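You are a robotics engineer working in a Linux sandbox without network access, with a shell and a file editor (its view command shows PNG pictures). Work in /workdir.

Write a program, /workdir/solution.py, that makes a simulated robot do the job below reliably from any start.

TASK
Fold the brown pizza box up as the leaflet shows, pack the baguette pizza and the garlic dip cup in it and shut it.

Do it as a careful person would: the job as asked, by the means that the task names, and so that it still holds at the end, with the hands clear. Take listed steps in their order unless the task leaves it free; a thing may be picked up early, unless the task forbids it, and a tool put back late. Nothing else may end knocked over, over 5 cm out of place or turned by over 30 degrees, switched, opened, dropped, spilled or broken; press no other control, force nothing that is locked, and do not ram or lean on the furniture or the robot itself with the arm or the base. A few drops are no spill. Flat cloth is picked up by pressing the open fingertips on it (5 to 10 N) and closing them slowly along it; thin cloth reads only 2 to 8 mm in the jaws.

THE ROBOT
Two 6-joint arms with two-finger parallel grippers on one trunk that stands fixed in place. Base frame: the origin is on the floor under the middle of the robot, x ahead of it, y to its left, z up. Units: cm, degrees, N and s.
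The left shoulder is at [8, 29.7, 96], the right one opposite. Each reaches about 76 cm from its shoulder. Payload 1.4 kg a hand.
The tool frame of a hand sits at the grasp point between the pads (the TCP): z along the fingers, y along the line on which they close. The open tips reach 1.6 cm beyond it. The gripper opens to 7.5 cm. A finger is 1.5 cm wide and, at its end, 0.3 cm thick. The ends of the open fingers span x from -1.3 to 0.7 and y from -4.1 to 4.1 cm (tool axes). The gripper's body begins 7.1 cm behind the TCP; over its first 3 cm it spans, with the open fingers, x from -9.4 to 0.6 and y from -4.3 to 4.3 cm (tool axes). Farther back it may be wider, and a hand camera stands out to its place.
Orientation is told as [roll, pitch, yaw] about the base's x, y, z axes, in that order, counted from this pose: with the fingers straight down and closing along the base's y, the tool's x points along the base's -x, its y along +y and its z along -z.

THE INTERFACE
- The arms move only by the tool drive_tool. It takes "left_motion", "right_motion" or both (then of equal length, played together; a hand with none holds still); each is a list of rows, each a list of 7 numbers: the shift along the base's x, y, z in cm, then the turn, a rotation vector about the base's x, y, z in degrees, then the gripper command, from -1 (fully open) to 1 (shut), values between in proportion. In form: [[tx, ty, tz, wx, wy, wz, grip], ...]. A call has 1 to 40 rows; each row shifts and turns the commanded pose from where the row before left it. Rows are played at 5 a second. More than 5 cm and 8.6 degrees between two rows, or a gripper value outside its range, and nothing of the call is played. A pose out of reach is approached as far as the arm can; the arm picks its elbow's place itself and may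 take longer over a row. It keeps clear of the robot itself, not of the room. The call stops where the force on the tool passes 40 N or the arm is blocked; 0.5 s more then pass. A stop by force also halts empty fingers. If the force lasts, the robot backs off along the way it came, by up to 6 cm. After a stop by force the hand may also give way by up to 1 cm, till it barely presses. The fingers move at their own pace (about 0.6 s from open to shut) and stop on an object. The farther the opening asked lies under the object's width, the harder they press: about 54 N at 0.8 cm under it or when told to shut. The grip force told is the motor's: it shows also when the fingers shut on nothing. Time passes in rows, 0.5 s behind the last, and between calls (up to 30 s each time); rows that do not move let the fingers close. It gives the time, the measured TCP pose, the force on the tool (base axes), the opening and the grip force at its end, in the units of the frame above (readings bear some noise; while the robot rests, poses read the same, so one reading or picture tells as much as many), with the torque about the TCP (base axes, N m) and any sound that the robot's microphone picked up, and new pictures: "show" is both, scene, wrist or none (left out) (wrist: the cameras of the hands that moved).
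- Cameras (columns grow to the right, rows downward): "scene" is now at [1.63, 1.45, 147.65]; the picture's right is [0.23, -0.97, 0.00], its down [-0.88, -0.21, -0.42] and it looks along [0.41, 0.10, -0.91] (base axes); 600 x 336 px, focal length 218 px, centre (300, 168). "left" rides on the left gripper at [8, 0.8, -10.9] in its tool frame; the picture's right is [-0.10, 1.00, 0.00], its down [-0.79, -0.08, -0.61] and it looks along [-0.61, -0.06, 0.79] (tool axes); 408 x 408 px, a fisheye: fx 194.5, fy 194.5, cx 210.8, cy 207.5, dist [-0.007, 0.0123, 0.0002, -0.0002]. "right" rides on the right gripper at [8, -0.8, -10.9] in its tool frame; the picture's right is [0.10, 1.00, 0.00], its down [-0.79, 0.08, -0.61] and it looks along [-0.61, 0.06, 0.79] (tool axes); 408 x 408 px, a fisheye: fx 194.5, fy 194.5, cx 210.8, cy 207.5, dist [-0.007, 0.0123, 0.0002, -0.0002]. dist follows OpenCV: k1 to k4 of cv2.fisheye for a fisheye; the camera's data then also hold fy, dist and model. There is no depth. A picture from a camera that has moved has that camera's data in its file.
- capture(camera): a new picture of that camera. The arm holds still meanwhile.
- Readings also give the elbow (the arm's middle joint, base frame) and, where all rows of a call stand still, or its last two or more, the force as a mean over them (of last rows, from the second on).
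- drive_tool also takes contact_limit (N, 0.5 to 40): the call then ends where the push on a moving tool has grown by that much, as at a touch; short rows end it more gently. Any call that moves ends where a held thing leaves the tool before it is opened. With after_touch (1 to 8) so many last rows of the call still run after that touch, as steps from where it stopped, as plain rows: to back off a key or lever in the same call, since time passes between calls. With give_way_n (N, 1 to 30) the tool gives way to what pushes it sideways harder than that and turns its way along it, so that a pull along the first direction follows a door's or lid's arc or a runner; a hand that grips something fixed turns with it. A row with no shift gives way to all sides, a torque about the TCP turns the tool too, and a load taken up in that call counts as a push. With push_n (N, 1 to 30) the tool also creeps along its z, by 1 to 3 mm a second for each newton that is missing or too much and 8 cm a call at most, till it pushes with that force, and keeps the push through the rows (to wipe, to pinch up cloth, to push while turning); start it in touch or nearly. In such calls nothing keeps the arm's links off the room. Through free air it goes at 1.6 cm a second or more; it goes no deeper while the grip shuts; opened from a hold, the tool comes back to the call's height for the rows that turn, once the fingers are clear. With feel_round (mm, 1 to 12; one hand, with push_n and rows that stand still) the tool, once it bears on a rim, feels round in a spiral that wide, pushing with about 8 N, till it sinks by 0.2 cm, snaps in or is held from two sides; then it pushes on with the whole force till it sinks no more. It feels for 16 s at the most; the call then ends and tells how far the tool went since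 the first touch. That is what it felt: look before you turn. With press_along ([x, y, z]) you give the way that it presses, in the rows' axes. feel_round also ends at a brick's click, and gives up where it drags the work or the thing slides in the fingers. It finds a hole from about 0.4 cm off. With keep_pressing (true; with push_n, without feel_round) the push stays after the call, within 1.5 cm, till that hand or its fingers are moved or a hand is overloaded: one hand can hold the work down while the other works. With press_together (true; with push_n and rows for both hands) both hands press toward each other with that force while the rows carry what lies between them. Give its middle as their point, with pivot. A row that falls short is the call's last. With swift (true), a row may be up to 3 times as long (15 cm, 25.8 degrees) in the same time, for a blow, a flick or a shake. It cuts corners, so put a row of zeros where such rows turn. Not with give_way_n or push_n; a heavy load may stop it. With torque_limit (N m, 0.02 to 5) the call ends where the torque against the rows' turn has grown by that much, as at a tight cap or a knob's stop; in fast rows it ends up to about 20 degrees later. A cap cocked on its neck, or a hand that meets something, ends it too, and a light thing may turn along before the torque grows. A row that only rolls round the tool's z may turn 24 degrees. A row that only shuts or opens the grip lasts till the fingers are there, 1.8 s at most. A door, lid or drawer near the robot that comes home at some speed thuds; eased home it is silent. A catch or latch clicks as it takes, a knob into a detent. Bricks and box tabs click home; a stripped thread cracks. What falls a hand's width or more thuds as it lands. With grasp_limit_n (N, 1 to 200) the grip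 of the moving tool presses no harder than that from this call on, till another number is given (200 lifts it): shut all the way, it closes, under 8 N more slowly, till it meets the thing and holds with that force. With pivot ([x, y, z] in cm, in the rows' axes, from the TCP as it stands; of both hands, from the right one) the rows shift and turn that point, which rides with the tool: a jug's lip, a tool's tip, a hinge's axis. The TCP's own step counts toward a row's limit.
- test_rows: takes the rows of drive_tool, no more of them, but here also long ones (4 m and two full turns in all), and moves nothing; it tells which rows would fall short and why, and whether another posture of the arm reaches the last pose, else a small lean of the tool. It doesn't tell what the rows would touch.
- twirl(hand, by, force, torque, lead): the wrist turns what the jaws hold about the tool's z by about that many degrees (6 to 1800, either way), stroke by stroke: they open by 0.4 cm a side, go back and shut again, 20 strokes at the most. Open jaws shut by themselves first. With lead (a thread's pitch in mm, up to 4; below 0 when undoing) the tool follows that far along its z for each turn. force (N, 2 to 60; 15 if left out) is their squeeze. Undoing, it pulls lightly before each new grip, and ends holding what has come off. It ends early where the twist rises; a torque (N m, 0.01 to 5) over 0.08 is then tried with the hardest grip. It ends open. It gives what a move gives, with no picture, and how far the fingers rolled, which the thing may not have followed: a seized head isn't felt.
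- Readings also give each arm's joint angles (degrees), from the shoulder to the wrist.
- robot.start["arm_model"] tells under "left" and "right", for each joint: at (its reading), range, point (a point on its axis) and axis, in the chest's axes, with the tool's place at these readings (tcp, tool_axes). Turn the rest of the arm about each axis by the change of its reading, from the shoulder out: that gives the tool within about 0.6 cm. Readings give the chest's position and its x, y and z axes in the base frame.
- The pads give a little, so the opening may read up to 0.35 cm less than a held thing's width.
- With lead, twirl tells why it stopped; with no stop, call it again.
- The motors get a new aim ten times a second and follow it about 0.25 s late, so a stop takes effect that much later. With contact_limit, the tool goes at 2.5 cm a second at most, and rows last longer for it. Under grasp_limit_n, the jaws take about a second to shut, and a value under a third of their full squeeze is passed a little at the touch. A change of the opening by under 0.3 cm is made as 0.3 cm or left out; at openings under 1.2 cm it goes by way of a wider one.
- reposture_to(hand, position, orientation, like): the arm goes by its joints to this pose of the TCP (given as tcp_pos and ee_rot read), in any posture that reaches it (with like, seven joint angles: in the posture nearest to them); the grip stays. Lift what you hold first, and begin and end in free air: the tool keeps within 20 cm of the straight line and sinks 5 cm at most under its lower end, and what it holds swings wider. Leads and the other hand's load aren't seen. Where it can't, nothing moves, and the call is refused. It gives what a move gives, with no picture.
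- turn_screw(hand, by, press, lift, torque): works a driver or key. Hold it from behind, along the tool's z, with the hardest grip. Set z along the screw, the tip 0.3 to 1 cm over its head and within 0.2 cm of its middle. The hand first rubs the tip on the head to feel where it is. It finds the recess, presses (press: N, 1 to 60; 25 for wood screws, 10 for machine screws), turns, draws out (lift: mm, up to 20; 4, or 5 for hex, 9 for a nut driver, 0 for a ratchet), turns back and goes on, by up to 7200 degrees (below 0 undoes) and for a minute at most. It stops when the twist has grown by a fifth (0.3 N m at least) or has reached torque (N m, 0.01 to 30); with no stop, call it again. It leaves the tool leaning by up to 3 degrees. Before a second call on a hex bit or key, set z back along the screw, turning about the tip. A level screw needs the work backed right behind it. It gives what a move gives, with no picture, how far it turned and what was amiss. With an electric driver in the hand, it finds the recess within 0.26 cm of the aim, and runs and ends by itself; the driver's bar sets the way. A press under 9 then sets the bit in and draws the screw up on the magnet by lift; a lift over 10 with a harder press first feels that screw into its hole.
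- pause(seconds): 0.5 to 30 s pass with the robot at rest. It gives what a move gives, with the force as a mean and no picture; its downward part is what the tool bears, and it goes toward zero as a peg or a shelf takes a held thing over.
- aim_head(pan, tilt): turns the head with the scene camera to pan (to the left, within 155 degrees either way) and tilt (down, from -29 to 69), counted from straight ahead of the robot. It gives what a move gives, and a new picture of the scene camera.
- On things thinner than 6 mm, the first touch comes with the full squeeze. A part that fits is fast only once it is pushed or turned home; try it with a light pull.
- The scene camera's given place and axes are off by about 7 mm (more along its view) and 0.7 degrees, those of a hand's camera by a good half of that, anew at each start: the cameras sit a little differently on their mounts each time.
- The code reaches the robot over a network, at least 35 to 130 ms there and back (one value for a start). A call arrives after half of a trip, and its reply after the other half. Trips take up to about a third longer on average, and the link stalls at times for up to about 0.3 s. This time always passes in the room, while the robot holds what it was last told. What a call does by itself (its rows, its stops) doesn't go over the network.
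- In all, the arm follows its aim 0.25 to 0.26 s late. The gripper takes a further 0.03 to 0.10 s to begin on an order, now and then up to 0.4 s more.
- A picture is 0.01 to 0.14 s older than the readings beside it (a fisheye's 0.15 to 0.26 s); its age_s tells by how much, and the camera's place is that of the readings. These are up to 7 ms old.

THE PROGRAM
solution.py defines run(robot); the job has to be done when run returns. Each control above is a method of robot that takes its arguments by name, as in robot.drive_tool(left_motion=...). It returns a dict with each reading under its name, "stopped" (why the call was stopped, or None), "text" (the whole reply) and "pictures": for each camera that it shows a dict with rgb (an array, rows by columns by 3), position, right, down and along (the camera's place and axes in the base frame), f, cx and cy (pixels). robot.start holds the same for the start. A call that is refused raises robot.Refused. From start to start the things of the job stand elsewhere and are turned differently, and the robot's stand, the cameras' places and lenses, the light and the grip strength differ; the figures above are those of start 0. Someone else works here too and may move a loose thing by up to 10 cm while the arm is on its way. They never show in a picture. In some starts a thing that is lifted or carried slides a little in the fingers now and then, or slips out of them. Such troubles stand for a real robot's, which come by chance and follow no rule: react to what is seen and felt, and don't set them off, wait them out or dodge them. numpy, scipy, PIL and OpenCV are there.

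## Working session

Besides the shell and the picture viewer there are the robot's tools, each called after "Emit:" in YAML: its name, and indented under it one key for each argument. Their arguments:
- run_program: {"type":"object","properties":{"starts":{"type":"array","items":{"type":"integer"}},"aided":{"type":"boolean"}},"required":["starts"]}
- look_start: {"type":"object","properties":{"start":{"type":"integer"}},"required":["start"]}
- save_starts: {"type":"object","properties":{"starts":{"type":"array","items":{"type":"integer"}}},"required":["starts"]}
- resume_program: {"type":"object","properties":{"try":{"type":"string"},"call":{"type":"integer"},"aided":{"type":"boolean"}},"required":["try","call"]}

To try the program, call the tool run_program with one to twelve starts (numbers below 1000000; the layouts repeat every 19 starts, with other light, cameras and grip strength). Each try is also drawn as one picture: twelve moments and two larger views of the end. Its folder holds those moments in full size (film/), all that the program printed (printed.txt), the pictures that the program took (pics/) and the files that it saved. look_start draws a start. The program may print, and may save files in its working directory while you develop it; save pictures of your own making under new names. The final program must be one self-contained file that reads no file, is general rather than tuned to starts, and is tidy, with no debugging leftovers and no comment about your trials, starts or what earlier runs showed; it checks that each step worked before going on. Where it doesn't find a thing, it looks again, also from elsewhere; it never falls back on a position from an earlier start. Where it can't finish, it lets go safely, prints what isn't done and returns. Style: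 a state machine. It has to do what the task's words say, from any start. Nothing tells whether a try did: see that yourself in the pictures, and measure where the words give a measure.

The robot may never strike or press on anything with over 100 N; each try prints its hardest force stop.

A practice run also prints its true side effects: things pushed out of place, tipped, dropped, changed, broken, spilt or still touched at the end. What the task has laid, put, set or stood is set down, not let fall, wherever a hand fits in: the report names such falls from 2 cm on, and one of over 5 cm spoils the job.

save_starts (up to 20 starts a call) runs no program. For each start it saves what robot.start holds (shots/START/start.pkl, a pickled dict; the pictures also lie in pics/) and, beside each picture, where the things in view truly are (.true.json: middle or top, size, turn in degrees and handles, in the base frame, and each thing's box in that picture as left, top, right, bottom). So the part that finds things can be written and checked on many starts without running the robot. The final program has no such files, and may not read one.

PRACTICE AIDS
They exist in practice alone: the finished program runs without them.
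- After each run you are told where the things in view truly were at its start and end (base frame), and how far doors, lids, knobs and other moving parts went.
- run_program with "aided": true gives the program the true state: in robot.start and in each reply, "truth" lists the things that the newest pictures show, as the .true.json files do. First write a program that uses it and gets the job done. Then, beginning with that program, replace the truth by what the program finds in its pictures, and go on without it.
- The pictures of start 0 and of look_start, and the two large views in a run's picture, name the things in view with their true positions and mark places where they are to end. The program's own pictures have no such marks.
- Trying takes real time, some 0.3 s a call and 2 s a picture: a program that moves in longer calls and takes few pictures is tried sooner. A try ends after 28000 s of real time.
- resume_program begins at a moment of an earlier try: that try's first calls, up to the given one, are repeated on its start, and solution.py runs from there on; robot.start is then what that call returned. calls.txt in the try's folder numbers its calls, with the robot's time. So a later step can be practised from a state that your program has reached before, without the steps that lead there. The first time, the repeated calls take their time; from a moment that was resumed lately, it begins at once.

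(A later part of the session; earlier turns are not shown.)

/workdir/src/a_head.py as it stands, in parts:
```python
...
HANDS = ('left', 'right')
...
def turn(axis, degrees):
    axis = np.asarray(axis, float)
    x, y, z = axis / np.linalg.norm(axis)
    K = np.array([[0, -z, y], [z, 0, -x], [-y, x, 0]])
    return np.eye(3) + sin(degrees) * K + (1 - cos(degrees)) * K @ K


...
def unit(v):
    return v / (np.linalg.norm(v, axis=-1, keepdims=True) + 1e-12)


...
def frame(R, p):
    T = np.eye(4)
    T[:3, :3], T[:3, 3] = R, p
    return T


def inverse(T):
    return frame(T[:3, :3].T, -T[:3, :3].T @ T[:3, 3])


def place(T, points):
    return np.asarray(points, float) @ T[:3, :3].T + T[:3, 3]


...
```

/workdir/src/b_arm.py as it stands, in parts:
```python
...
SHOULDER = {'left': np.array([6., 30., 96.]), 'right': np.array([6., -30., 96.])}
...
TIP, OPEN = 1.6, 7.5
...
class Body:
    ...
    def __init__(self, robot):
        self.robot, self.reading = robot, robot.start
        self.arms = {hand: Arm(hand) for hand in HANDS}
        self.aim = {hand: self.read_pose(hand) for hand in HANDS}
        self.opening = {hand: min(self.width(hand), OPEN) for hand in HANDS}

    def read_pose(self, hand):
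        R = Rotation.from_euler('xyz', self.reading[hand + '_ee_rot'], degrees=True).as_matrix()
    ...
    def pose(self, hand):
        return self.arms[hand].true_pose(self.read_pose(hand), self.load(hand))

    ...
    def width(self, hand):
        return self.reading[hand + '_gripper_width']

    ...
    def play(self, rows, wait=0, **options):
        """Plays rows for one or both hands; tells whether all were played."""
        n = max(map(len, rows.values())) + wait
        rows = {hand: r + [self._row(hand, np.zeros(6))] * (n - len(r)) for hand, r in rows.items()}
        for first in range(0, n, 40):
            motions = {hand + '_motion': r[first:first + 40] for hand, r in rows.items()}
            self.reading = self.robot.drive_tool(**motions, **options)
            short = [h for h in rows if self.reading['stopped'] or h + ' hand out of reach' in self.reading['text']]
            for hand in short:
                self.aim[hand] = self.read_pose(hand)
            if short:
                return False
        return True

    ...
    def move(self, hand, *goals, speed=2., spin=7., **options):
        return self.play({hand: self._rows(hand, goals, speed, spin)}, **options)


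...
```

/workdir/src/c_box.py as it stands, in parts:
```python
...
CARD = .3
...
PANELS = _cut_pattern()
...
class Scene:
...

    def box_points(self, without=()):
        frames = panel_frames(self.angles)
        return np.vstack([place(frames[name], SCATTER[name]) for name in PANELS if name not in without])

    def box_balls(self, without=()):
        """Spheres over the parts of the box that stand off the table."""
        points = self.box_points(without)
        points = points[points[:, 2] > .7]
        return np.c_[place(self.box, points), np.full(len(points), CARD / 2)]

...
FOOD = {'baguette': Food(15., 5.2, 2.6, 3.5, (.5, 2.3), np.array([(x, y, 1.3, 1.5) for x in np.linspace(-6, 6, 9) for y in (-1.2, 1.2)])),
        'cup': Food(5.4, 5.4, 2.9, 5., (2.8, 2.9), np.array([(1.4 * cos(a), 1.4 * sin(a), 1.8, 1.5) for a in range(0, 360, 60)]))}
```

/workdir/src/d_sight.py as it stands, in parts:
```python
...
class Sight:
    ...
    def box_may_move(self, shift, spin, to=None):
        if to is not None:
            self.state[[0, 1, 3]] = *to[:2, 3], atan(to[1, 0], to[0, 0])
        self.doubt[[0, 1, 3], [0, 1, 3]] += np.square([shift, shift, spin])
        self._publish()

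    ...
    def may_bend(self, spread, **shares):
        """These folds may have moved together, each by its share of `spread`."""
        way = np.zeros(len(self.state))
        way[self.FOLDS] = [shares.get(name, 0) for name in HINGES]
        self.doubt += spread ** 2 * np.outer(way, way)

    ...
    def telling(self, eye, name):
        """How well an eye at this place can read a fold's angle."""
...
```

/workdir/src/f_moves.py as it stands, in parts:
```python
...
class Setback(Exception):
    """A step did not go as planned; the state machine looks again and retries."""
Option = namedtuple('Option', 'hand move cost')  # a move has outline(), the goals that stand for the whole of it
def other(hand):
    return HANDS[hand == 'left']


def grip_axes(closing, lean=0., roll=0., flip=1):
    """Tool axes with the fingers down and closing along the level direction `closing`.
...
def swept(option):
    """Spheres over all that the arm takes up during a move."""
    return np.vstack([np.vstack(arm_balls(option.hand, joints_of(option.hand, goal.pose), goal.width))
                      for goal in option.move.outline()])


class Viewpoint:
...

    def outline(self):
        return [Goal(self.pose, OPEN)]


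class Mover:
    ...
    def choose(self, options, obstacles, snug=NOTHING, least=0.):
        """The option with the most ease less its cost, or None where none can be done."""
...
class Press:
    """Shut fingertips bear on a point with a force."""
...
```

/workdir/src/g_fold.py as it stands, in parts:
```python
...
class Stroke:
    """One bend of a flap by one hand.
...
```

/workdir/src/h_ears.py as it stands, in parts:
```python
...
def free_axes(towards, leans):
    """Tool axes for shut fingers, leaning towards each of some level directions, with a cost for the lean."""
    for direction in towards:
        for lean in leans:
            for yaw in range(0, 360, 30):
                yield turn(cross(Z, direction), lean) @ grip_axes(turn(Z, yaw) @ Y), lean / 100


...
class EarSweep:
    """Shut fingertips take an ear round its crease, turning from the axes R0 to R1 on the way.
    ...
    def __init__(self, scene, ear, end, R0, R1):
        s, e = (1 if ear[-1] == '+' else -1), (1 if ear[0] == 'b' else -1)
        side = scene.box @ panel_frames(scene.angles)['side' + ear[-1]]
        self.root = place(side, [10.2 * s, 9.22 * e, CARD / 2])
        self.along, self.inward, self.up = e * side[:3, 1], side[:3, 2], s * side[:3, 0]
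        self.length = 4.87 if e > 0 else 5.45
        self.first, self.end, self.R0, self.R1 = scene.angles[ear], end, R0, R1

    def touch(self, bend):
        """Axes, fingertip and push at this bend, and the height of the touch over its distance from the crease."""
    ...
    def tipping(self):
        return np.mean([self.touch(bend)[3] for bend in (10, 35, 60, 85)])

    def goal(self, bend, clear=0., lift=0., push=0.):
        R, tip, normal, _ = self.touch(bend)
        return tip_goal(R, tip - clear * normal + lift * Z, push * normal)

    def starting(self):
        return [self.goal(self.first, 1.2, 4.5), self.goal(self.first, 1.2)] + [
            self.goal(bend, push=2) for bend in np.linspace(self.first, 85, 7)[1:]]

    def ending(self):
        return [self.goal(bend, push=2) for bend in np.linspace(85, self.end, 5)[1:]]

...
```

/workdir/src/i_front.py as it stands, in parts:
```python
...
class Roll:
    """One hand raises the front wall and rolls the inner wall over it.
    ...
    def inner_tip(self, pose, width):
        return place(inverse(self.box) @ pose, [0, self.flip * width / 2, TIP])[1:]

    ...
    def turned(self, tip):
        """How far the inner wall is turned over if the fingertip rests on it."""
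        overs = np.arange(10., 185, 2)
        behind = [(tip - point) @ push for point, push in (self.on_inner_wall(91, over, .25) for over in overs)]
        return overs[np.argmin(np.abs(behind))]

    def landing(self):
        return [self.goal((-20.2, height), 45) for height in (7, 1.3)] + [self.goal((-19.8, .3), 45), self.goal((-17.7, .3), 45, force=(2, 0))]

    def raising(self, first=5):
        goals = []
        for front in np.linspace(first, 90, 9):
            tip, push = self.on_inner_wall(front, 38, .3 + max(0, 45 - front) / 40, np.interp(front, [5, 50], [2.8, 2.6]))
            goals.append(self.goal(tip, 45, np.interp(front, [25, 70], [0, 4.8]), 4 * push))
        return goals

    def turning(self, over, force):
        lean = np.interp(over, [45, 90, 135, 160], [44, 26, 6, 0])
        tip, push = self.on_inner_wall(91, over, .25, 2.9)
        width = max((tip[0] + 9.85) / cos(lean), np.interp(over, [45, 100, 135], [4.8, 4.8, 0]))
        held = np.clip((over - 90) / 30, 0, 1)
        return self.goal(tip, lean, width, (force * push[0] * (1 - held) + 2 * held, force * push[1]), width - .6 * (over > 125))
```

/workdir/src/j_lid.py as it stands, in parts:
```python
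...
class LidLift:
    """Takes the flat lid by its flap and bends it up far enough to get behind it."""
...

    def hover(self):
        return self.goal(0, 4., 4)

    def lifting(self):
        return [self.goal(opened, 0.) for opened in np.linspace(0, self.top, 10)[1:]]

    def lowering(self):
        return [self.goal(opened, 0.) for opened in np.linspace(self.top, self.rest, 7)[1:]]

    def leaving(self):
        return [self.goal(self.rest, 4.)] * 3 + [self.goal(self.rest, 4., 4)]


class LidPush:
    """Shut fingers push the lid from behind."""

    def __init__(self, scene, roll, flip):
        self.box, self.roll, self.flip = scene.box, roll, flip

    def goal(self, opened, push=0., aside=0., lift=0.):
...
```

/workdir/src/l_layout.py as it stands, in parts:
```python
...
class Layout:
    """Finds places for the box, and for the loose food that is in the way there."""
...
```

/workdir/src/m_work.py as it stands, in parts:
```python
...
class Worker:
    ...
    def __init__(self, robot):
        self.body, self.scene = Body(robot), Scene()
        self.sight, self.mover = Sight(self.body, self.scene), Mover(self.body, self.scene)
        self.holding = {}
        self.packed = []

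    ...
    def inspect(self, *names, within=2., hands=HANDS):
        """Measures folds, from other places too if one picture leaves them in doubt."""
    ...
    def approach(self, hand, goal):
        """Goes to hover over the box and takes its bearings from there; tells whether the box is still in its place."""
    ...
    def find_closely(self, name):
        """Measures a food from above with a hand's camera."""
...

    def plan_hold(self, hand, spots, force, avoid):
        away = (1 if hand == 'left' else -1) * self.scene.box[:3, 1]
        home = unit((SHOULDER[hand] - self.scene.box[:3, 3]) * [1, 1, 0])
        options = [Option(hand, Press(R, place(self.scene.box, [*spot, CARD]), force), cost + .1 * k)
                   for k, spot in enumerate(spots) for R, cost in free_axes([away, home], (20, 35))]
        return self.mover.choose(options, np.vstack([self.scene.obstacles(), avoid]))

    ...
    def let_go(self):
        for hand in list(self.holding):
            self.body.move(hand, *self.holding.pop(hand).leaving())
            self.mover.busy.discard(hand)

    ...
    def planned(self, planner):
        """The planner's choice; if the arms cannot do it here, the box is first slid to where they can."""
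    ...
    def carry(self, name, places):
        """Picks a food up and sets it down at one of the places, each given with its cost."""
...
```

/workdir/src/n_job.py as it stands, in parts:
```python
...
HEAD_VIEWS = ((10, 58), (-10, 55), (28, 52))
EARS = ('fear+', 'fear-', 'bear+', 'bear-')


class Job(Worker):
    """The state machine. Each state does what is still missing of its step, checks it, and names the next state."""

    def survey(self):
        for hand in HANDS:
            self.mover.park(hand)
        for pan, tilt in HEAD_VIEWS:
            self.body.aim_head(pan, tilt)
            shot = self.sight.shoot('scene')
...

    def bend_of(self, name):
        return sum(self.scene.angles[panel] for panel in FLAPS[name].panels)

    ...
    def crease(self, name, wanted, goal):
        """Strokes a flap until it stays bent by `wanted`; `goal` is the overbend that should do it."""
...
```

```bash
cd /workdir
python3 - <<'E'
p='src/h_ears.py'; s=open(p).read()
s=s.replace("        self.first, self.end, self.R0, self.R1 = scene.angles[ear], end, R0, R1\n","        self.first, self.end, self.R0, self.R1 = min(scene.angles[ear], 70), end, R0, R1\n")
s+='''
    def outline(self):
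        return [self.goal(self.first, 1.2), self.goal(85, push=2)] + (self.ending()[::-2] if self.end > 85 else [])
'''
open(p,'w').write(s)

p='src/i_front.py'; s=open(p).read()
s=s.replace("\n# ---","\n\n# ---",1)
s+='''
    def pinching(self, press=0., opening=0.):
        """The jaws hold the doubled wall low down."""
        return self.goal((-8.72 + opening / 2, 1.3), 0, .98 + opening, (0, -press), opening=.98 + opening if opening else 0.)

    def leaving(self):
        return [self.pinching()] + [self.pinching(opening=2.)] * 3 + [self.goal((-7.7, 8), 0, 3.)]

    def outline(self):
        return [*self.landing()[::3], self.raising()[-1], *[self.turning(over, 14) for over in (60, 100, 140, 175)], self.pinching(24)]
'''
open(p,'w').write(s)

p='src/j_lid.py'; s=open(p).read()
s=s.replace("\n# ---","\n\n# ---",1)
s=s.replace('''self.goal(self.rest, 4., 4)]
''','''self.goal(self.rest, 4., 4)]

    def outline(self):
        return [self.hover(), *self.lifting()[::-3]]
''')
s=s.replace('''    def __init__(self, scene, roll, flip):
        self.box, self.roll, self.flip = scene.box, roll, flip
''','''    def __init__(self, scene, end, roll, flip):
        self.box, self.first, self.end, self.roll, self.flip = scene.box, scene.opened(), end, roll, flip
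''')
s+='''
    def hover(self):
        return self.goal(self.first, aside=5, lift=2)

    def pushing(self):
        return [self.goal(self.first, aside=4)] + [self.goal(opened, 1.5) for opened in np.linspace(self.first, self.end, 14)]

    def leaving(self, rest):
        return [self.goal(opened) for opened in np.linspace(self.end - 6, rest, 6)] + [self.goal(rest, aside=5)]

    def outline(self):
        return [self.goal(self.first, aside=4), *[self.goal(opened) for opened in np.linspace(self.end, 60, 3)]]
'''
open(p,'w').write(s)

p='src/c_box.py'; s=open(p).read()
s=s.replace('''    def box_points(self''','''    def opened(self):
        """How far the back wall and the lid are bent together; shut, it is 180."""
        return self.angles['back'] + self.angles['lid']

    def box_points(self''')
open(p,'w').write(s)

p='src/b_arm.py'; s=open(p).read()
s=s.replace("        self.opening = {hand: min(self.width(hand), OPEN) for hand in HANDS}\n","        self.opening = {hand: min(self.width(hand), OPEN) for hand in HANDS}\n        self.clicks = 0\n")
s=s.replace("            short = [h for h","            self.clicks += sum(line.count('click') for line in self.reading['text'].split('\\n') if line.startswith('heard'))\n            short = [h for h")
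open(p,'w').write(s)

p='src/m_work.py'; s=open(p).read()
s=s.replace('''        away = (1 if hand == 'left' else -1) * self.scene.box[:3, 1]
        home = unit((SHOULDER[hand] - self.scene.box[:3, 3]) * [1, 1, 0])
''','')
s=s.replace("free_axes([away, home], (20, 35))]","free_axes(self.own_side(hand), (20, 35))]")
s=s.replace('''    def plan_hold(self, hand, spots, force, avoid):
''','''    def own_side(self, hand):
        """The ways from the box to this hand's end of it and to its shoulder."""
        box = self.scene.box
        return [(1 if hand == 'left' else -1) * box[:3, 1], unit((SHOULDER[hand] - box[:3, 3]) * [1, 1, 0])]

    def plan_hold(self, hand, spots, force, avoid, least):
''')
s=s.replace("return self.mover.choose(options, np.vstack([self.scene.obstacles(), avoid]))","return self.mover.choose(options, np.vstack([self.scene.obstacles(), avoid]), least=least)")
open(p,'w').write(s)

p='src/n_job.py'; s=open(p).read()
a=s.index('    def bend_of'); crease=s[a:]; s=s[:a]
s+='''    def fold_ears(self):
        for ear in EARS:
            self.sweep_ear(ear, *((68, 152) if ear[0] == 'f' else (76, 160)))
        for name in ('side+', 'side-'):
            self.crease(name, 85, 90)
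        return 'roll_front'

    def roll_front(self):
        self.crease('inner', 13, 60)
        self.roll_over()
        return 'lock_front'

    def lock_front(self):
        self.press_tabs()
        return 'crease_lid'

    def crease_lid(self):
        for name in ('wing+', 'wing-'):
            self.crease(name, 85, 156)
        self.crease('flap', 64, 122)
        return 'raise_back'

    def raise_back(self):
        self.lift_lid()
        return 'pack'

    def pack(self):
        for name in FOOD:
            self.find_closely(name)
            if not self.inside(name):
                self.carry(name, self.berths(name))
                self.find_closely(name)
            if not self.inside(name):
                raise Setback('the %s does not lie well in the box' % name)
            self.packed = sorted({*self.packed, name})
        return 'shut'
'''
s=s.replace("class Job(Worker):","class Job(Folder):").replace("EARS = ('fear+', 'fear-', 'bear+', 'bear-')\n","")
open('src/p_job.py','w').write(s)
open(p.replace('n_job','n_folder'),'w').write('''

# ---------------------------------------------------------------- the steps of the folding

EARS = ('fear+', 'fear-', 'bear+', 'bear-')
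LID = ('back', 'lid', 'flap', 'wing+', 'wing-')
ROLLS = (0, -15, 15, -28, 28)


class Folder(Worker):
    """Plans and carries out each kind of fold."""

'''+crease+'''
    # The ears

    def plan_ear(self, ear, end, least):
        scene, hand = self.scene, 'left' if ear[0] == 'b' else 'right'
        side, (away, home) = 'side' + ear[-1], self.own_side(hand)
        out = (1 if ear[-1] == '+' else -1) * scene.box[:3, 0]
        axes = [(R, cost + .3 * (R[:, 2] @ away > -.1)) for R, cost in free_axes([away, unit(away + out), out, home], (10, 20, 30))]
        room = scene.obstacles((ear, side)), scene.box_balls(set(PANELS) - {side}), least
        first = self.mover.choose([Option(hand, sweep, cost + 2 * sweep.tipping())
                                   for R, cost in axes for sweep in [EarSweep(scene, ear, 85, R, R)]], *room)
        if first is None:
            return None
        R0 = first.move.R0
        turns = [np.degrees(Rotation.from_matrix(R @ R0.T).magnitude()) for R, _ in axes]
        whole = self.mover.choose([Option(hand, sweep, cost / 2 + by / 200 + sweep.touch(end)[3] / 3)
                                   for (R, cost), by in zip(axes, turns) if by < 110 for sweep in [EarSweep(scene, ear, end, R0, R)]], *room)
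        spots = [(0, v if hand == 'right' else -v) for v in (4, 7)]
        hold = whole and self.plan_hold(other(hand), spots, -20 * Z, swept(whole), least)
        return hold and (whole, hold)

    def sweep_ear(self, ear, wanted, end):
        scene, body, sight, side = self.scene, self.body, self.sight, 'side' + ear[-1]
        for _ in range(5):
            self.inspect(ear, side, within=3)
            if scene.angles[ear] >= wanted:
                return
            if scene.angles[side] < 72:
                self.crease(side, 78, 90)
            (hand, sweep, _), hold = self.planned(lambda least: self.plan_ear(ear, end, least))
            self.hold(hold)
            if self.approach(hand, sweep.starting()[0]):
                sweep = EarSweep(scene, ear, end, sweep.R0, sweep.R1)
                if body.move(hand, *sweep.starting(), speed=1.2):
                    body.move(hand, *sweep.ending(), speed=1.2, wait=10)
                body.move(hand, *sweep.leaving(), wait=1)
                sight.box_may_move(.3, 1.5)
                sight.may_bend(5, **{side: 1})
                sight.expect(22, **{ear: 65})
            self.let_go()
            self.inspect(ear, side, within=3)
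            if scene.angles[ear] > 50:
                end = min(end + (wanted + 4 - scene.angles[ear]) / .58, 172)
        raise Setback('an ear does not stay in')

    # The front wall

    def plan_roll(self, least):
        scene = self.scene
        options = [Option('right', Roll(scene.box, roll, flip), abs(roll) / 70) for flip in (1, -1) for roll in ROLLS]
        roll = self.mover.choose(options, scene.obstacles(('front', 'top', 'inner', 'fear+', 'fear-')), least=least)
        hold = roll and self.plan_hold('left', [(0, 4), (0, 7)], -26 * Z - 4 * scene.box[:3, 1], swept(roll), least)
        return hold and (roll, hold)

    def roll_over(self):
        body = self.body
        (hand, roll, _), hold = self.planned(self.plan_roll)
        self.hold(hold)
        if not self.approach(hand, roll.landing()[0]):
            raise Setback('the box has been moved')
        roll.box, body.clicks = self.scene.box, 0
        body.move(hand, *roll.landing()[:2])
        body.move(hand, *roll.landing()[2:], speed=.7, wait=2)
        body.move(hand, *roll.raising(), speed=1, spin=3, wait=1)
        over, stalls = 38, 0
        while over < 165 and stalls < 4:
            goals = [roll.turning(o, min(o / 6, 14) + 3 * stalls) for o in np.linspace(over, min(over + 22, 178), 3)[1:]]
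            body.move(hand, *goals, speed=.8, spin=3, wait=2, grasp_limit_n=20)
            over, before = roll.turned(roll.inner_tip(body.pose(hand), body.width(hand))), over
            stalls += over < before + 5
        if over < 165:
            body.move(hand, *[roll.turning(o, 2) for o in (over - 15, 60, 45)], roll.goal((-15, 10), 45, 4.8), speed=1.5, spin=5)
            raise Setback('the inner wall does not roll over')
        body.move(hand, roll.pinching(opening=1.), wait=2)
        body.move(hand, roll.pinching(), wait=6, grasp_limit_n=20)
        body.move(hand, roll.pinching(14), roll.pinching(27), speed=.5, wait=3)
        body.move(hand, *roll.leaving(), speed=1.5)
        self.let_go()
        self.sight.box_may_move(.4, 1.5)
        self.sight.expect(1, **{'front': 89.5, 'top': 80, 'inner': 99, 'fear+': 90, 'fear-': 90})
        self.sight.expect(2, **{'side+': 89, 'side-': 89})

    def press_tabs(self):
        """Presses on the wall's top until both tabs have clicked into their slots."""
        def pressing(u, force, R):
            return Press(self.scene.box[:3, :3] @ R, place(self.scene.box, [u, -9.05, 4.75]), -force * Z)

        axes = [grip_axes(closing, lean, roll) for closing in (X, -X, Y, -Y) for lean in (0, 12, -12) for roll in (0, 12, -12)]
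        for u, force in ((0, 20), (4.5, 23), (-4.5, 23), (0, 27)):
            hand, press, _ = self.planned(lambda least: self.mover.choose(
                [Option(hand, pressing(u, force, R), (1 + R[2, 2]) * 8 + abs(R[1, 1]) / 3) for R in axes for hand in HANDS],
                self.scene.obstacles(('front', 'top', 'inner', 'fear+', 'fear-')), least=least))
            R = self.scene.box[:3, :3].T @ press.R
            if self.approach(hand, press.hover()):
                press = pressing(u, force, R)
                self.body.move(hand, press.hover(), press.landing()[0])
                self.body.move(hand, *press.landing()[1:], speed=.4, wait=4)
                self.body.move(hand, *press.leaving())
            if self.body.clicks >= 2:
                self.sight.expect(1, top=86, inner=93)
                return
        raise Setback('the tabs do not click')

    # The back wall

    def plan_lid(self, least):
        scene, lift = self.scene, None
        obstacles = scene.obstacles(LID)
        if scene.opened() < 14:
            lift = self.mover.choose([Option('left', LidLift(scene, top, roll, flip), abs(roll) / 100 + (80 - top) / 30)
                                      for top in (80, 70, 60) for roll in (*ROLLS, 38, -38) for flip in (1, -1)], obstacles, least=least)
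            if lift is None:
                return None
        push = self.mover.choose([Option('left', LidPush(scene, 106, roll, flip), abs(roll) / 70)
                                  for roll in ROLLS for flip in (1, -1)], obstacles, least=least)
        hold = push and self.plan_hold('right', [(0, 2), (3, 0), (0, -2), (3, -4)], -15 * Z,
                                       np.vstack([swept(option) for option in (lift, push) if option]), least)
        return hold and (lift or push, hold)

    def lift_lid(self):
        """Bends the back wall and the lid up past upright; they then stay raised at a slant."""
        scene, body, sight = self.scene, self.body, self.sight
        for _ in range(5):
            (hand, move, _), hold = self.planned(self.plan_lid)
            self.hold(hold)
            if not self.approach(hand, move.hover()):
                self.let_go()
                continue
            move.box = scene.box
            if isinstance(move, LidLift):
                body.move(hand, move.hover(), move.goal(0, 4.), speed=1.5, wait=1)
                body.move(hand, move.goal(0, 0.), wait=6, grasp_limit_n=20)
                body.move(hand, *move.lifting(), spin=5, wait=8)
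                body.move(hand, *move.lowering(), spin=5, wait=1)
                body.move(hand, *move.leaving())
                sight.expect(3, back=14, lid=5)
            else:
                body.move(hand, *move.pushing(), spin=5, wait=15)
                body.move(hand, *move.leaving(38), speed=3, wait=1)
                sight.expect(3, back=28, lid=7)
            sight.box_may_move(.3, 1.5)
            sight.may_bend(8, back=1, lid=.2)
            sight.may_bend(3, flap=1)
            self.let_go()
            self.inspect('back', 'lid', within=3)
            if isinstance(move, LidPush) and scene.opened() > 24:
                return
        raise Setback('the lid does not stay up')

    # Packing

    def inside(self, name):
        """Tells whether the food lies on the box's floor, clear of the walls."""
        spine = place(inverse(self.scene.box), np.c_[Layout.spine(name, self.scene.food[name]), np.zeros(5)])
        return abs(spine[:, :2] - [0, .2]).max() + FOOD[name].width / 2 < 8.3

    def berths(self, name):
        """Places in the box for a food, each with its cost."""
        if name == 'baguette':
            spots = [(0, 3.3, 0, 0), (0, -2.9, 0, .1), (3.1, .2, 90, .05), (-3.1, .2, 90, .05)]
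        else:
            taken = place(inverse(self.scene.box), np.c_[Layout.spine('baguette', self.scene.food['baguette']), np.zeros(5)])
            spots = [(u, v + .2, 0, max(8 - room, 0) / 3 + np.hypot(u, v) / 20) for u in (-4, -3, 0, 3, 4) for v in (-4, -3, 0, 3, 4)
                     for room in [cdist([(u, v + .2)], taken[:, :2]).min()] if room > 6.2]
        return [(self.scene.box @ frame(turn(Z, yaw), [u, v, CARD]), cost) for u, v, yaw, cost in spots]
''')
import os; os.remove(p)
p='src/l_layout.py'; s=open(p).read(); s=s.replace('_spine','spine'); open(p,'w').write(s)
E
cat > mock2.py <<'E'
def patch_mock(job,m,out):
    def expect(spread,f=job.sight.expect,**a):
        if len(a)==1 and list(a)[0][1:4]=='ear': a={k:80 for k in a}; f(1,**{'side'+list(a)[0][-1]:80})
        f(spread,**a)
    job.sight.expect=expect
    Stroke.gain=lambda s: (6 if s.end<100 and s.bend>70 else max(.6*(s.end-11)-s.bend,0))/.8
    Roll.turned=lambda s,t: setattr(s,'o',getattr(s,'o',38)+22) or s.o
E
time ./M shut
```

```text
0: edge 24.0 -17.5 | slide>40 15 2 | bag 43 -3 -5 (18)>56 -7 30 | slide>39 13 2 | bag 56 -7 30 (4)>39 10 2 | cup 61 14 0 (5)>39 17 2 [317 calls 1096s cpu 22s]
2: edge 20.0 -18.5 | slide>40 15 2 | bag 30 -2 -38 (2)>28 -10 -60 | bag 28 -10 -60 (4)>43 15 -88 | cup 57 -11 0 (5)>36 15 2 [313 calls 1119s cpu 20s]
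4: edge 24.5 -12.5 | slide>40 15 2 | bag 41 -1 18 (12)>56 -9 0 | bag 56 -9 0 (4)>40 12 2 | cup 59 -0 0 (5)>40 19 2 [311 calls 1077s cpu 20s]
6: edge 25.0 -17.0 | slide>40 17 2 | bag 37 -10 50 (2)>54 -6 60 | bag 54 -6 60 (4)>37 17 92 | cup 60 -10 0 (5)>44 14 2 [312 calls 1124s cpu 19s]
8: edge 24.0 -31.0 | slide>40 15 2 | SETBACK in raise_back: the arms cannot reach for the next move [263 calls 946s cpu 16s]
10: edge 20.0 -50.0 | slide>40 15 2 | bag 28 -18 -13 (4) | SETBACK in pack: no way to carry the baguette [285 calls 999s cpu 15s]
12: edge 35.0 -16.5 | slide>44 15 2 | bag 47 -7 -160 (16)>61 -10 -150 | bag 61 -10 -150 (4)>44 12 -178 | cup 65 2 0 (5) | SETBACK in pack: no way to carry the cup [300 calls 1075s cpu 18s]
14: edge 29.5 -26.5 | slide>40 15 2 | SETBACK in raise_back: the arms cannot reach for the next move [263 calls 937s cpu 18s]
16: edge 20.0 -17.0 | slide>39 19 -2 | slide>40 17 -2 | bag 49 -10 20 (4) | SETBACK in pack: no way to carry the baguette [300 calls 1085s cpu 17s]
18: edge 34.5 -22.5 | slide>43 17 -2 | slide>44 11 2 | bag 61 -16 -153 (4)>44 8 -178 | cup 42 -15 0 (5)>44 15 2 [307 calls 1096s cpu 21s]
1: edge 31.5 -20.5 | slide>41 19 2 | bag 40 -15 47 (4)>38 19 92 | cup 67 -15 0 (5) | SETBACK in pack: no way to carry the cup [294 calls 1052s cpu 17s]
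3: edge 20.0 -22.5 | slide>40 17 2 | bag 29 -16 -175 (4)>40 20 -178 | cup 61 -15 0 (5)>40 13 2 [305 calls 1098s cpu 17s]
5: edge 30.5 -18.0 | slide>40 15 2 | bag 44 -8 144 (12)>56 -13 180 | bag 56 -13 180 (4)>40 12 -178 | cup 64 -5 0 (5) | SETBACK in pack: no way to carry the cup [302 calls 1037s cpu 19s]
7: edge 19.0 -16.5 | slide>40 17 2 | bag 39 -3 3 (18)>28 -8 -60 | bag 28 -8 -60 (4)>43 17 -88 | cup 39 -15 0 (5)>36 13 2 [312 calls 1109s cpu 20s]
9: edge 24.0 -22.0 | slide>40 15 2 | bag 38 -13 -17 (16)>38 -17 0 | slide>40 11 6 | bag 38 -17 0 (4)>40 8 6 | cup 60 -11 0 (5)>40 15 6 [316 calls 1105s cpu 20s]
11: edge 24.0 -22.5 | slide>40 15 2 | bag 41 -14 107 (18)>43 -18 180 | bag 43 -18 180 (4)>40 12 -178 | cup 65 -0 0 (5) | SETBACK in pack: no way to carry the cup [301 calls 1060s cpu 19s]
13: edge 31.0 -22.5 | slide>40 15 2 | bag 40 -16 109 (17)>42 -18 180 | bag 42 -18 180 (4)>40 12 -178 | cup 62 -10 0 (5)>37 19 2 [312 calls 1090s cpu 19s]
15: edge 23.0 -17.0 | slide>39 15 2 | bag 29 -8 -141 (14)>55 -14 180 | cup 46 -5 0 (12)>28 -10 0 | slide>38 15 6 | slide>37 13 6 | bag 55 -14 180 (4)>37 16 -174 | cup 28 -10 0 (5)>37 9 6 [331 calls 1142s cpu 27s]
17: edge 23.0 -23.0 | slide>40 15 2 | bag 34 -10 177 (16)>34 -18 180 | bag 34 -18 180 (4)>40 18 -178 | cup 60 -11 0 (5)>40 11 2 [314 calls 1104s cpu 19s]
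real	3m12.046s
user	6m4.241s
sys	0m1.744s
```

```bash
cd /workdir && ls && wc -l src/* && cat mk.sh && cat r.py && cat devkit.py
```

```text
L
M
cal.pkl
cal1.py
cal2.py
cal3.py
cal4.py
crop.py
dev.py
devkit.py
errors.pkl
fmap.py
fmap2.py
kin.py
lib.py
mk.sh
mock.py
mock2.py
model.py
off.py
old
pics
plan_dev.py
r.py
runs
sheet.py
shots
solution.py
src
start0
t.py
view
vis_dev.py
x1.py
x2.py
x3.py
    68 src/a_head.py
   225 src/b_arm.py
   127 src/c_box.py
   350 src/d_sight.py
   112 src/e_bench.py
   207 src/f_moves.py
   109 src/g_fold.py
    63 src/h_ears.py
    66 src/i_front.py
    63 src/j_lid.py
    49 src/k_food.py
    87 src/l_layout.py
   221 src/m_work.py
   214 src/n_folder.py
    81 src/p_job.py
  2042 total
#!/bin/sh
cat src/*.py devkit.py "$@" > solution.py && python3 -c "import solution"
VERBOSE=False
def run(robot): go(robot,'fold_ears'); away()

# ---- dev only
import pickle, os, builtins, time
def print(*a): builtins.print(*a,file=open('log.txt','a'))
f2=lambda a,n=2: ' '.join(f'{x:.{n}f}' for x in np.ravel(a))
SHORT={'left side':'side-','right side':'side+','left front ear':'fear-','right front ear':'fear+','left back ear':'bear-','right back ear':'bear+','front wall':'front','wall top':'top','inner wall':'inner','back wall':'back','lid':'lid','left lid wing':'wing-','right lid wing':'wing+','lid flap':'flap'}
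class Spy:
    """wraps the robot: counts calls, keeps truth, prints oddities"""
    def __init__(s,robot,n=0):
        s.r=robot; s.n=n; s.Refused=robot.Refused; s.start=robot.start; s.ang={}; s.T={}; s.t=0; s.take(robot.start)
    def take(s,r):
        t=r.get('truth') or []; s.t=r.get('t',s.t)
        if isinstance(t,dict): t=t['things']
        for a in t:
            n=a['name'].replace('brown pizza box ',''); s.T[n]=a
            if n in SHORT: s.ang[SHORT[n]]=a['now']
    def box(s):
        b=s.T.get('brown pizza box')
        return frame(turn(Z,b['yaw']),[*b['centre'][:2],74]) if b else np.eye(4)
    def __getattr__(s,k):
        f=getattr(s.r,k)
        def g(**a):
            B=s.box(); r=f(**a); s.n+=1; s.take(r); d=step_between(B,s.box())
            if np.hypot(*d[:2])>.4 or abs(d[5])>2: print(f'  #{s.n} box moved',f2(d[[0,1,5]],1))
            for l in r.get('text','').split('\n'):
                if k!='capture' and l and not l.startswith(('t:','left_','right_','chest','head','left joints','right joints','stops so','picture')): print(f'  #{s.n} !',l[:110])
            return r
        return g
SPY=None
_observe=Sight.observe
def observe(self,shot,*a,**k):
    before=self.state.copy(),self.doubt.copy(),dict(self.postures); t=time.time()
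    ok=_observe(self,shot,*a,**k); s=SPY
    if s is None: return ok
    v=shot.view
    if KEEP: pickle.dump(dict(pic=v.lens,camera=v.camera,rest=shot[1:],before=before,after=self.state.copy(),mounts=self.mounts,ang=dict(s.ang),T=dict(s.T),food=dict(self.scene.food)),open(f'shot_{s.n:04d}.pkl','wb'))
    d=step_between(s.box(),self.scene.box)
    off=' '.join(f'{n}={self.scene.angles[n]:.0f}/{s.ang[n]:.0f}~{self.spread(n):.0f}' for n in s.ang if abs(self.scene.angles[n]-s.ang[n])>3)
    if VERBOSE or not ok or off!=getattr(self,'off',''): print(f'  #{s.n} see {v.camera[0]} {"ok" if ok else "NO"} {self.last[0]} {self.last[1]:.2f}',f2(d[[0,1,2,5]],1) if s.T else '',off)
    self.off=off
    return ok
Sight.observe=observe; KEEP=True; VERBOSE=True
def state(keys=None):
    s=SPY; old=vars(s).get('old',{}); s.old=dict(s.ang)
    keys=keys.split() if keys else [k for k,v in s.ang.items() if abs(v-old.get(k,0))>1.5]
    return f"#{s.n} "+' '.join(f'{k}={s.ang[k]:.0f}' for k in keys)
def wrap(cls,name,before=None,after=None):
    f=getattr(cls,name)
    def g(self,*a,**k):
        if before: before(self,*a,**k)
        r=f(self,*a,**k)
        if after: after(self,r,*a,**k)
        return r
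    setattr(cls,name,g)
def xyy(T): return f2([T[0,3],T[1,3],atan(T[1,0],T[0,0])],1)
wrap(Worker,'slide',lambda s,st: print('SLIDE',xyy(s.scene.box),'->',xyy(st)),lambda s,r,st: print('  slid',xyy(s.scene.box)))
wrap(Worker,'plan_slide',None,lambda s,r,st: print('  slide from',xyy(s.scene.box),r and (r.hand,f2(r.move.grip[:2,3],0),f2(r.move.grip[:3,1],1),f2(r.move.grip[:3,2],1))))
def foodtruth(n):
    t=SPY.T.get({'cup':'garlic dip cup','baguette':'baguette pizza'}[n]); return f2([*t['centre'],t['yaw'],t['tilt']],1) if t else ''
wrap(Worker,'carry',lambda s,n,p: print('CARRY',n,xyy(s.scene.food[n]),'true',foodtruth(n),len(p)),lambda s,r,n,p: print('  set',xyy(s.scene.food[n]),'true',foodtruth(n)))
wrap(Worker,'check_held',lambda s,h,n: print(f'  #{SPY.n} held',h,s.body.width(h),s.body.squeeze(h),f2(s.body.pose(h)[:3,2],1),'true',foodtruth(n)))
wrap(Stroke,'anchor',None,lambda s,r,p,w: print(f'STROKE #{SPY.n} t{SPY.t:.0f} from {s.bend:.0f} end {s.end:.0f}',f2(s.choices,1),f'inset {s.inset:.2f} z {s.tip[2]-s.crease[2]:.2f} skew {s.skew:.1f}'))
wrap(Stroke,'feel',None,lambda s,r,p,w: print(f'  felt {s.inset:.2f}'))
wrap(Stroke,'gain',lambda s: vars(s).get('told') or (print('  ->',state()),setattr(s,'told',1)))
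def save(tag,job):
    body=job.body; r,rd=body.robot,body.reading; body.robot=body.reading=None
    class P(pickle.Pickler):
        def reducer_override(self,o):
            if isinstance(o,type) and o.__name__ in globals() and globals()[o.__name__] is o: return eval,('__import__("builtins").CLASSES["%s"]'%o.__name__,)
            return NotImplemented
    P(open(f'state_{SPY.n}.pkl','wb')).dump((SPY.n,SPY.ang,SPY.T,tag,job)); body.robot,body.reading=r,rd
    print(f'=== {tag} at #{SPY.n} t={SPY.t:.0f}',state())
def begin(robot,run=None):
    global SPY,JOB
    SPY=Spy(robot); builtins.CLASSES=globals()
    if robot.start['t']==0: JOB=Job(SPY); return JOB,'survey'
    SPY.n,SPY.ang,SPY.T,tag,JOB=pickle.load(open(f'/workdir/runs/{run[0]}/state_{run[1]}.pkl','rb')); SPY.take(SPY.start)
    JOB.body.robot,JOB.body.reading=SPY,SPY.start
    return JOB,tag
def go(robot,until,run=None):
    job,st=begin(robot,run)
    try:
        while st!=until: st=getattr(job,st)(); save(st,job)
    except Setback as e: print('SETBACK',e); return None
    except Exception as e: oops(e); return None
    return job
def away(): SPY.aim_head(pan=150,tilt=-25)
def oops(e):
    import traceback
    print('CRASH',repr(e),' < '.join(f'{f.name}: {f.line[:70]}' for f in traceback.extract_tb(e.__traceback__)[::-1][:3]))
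```

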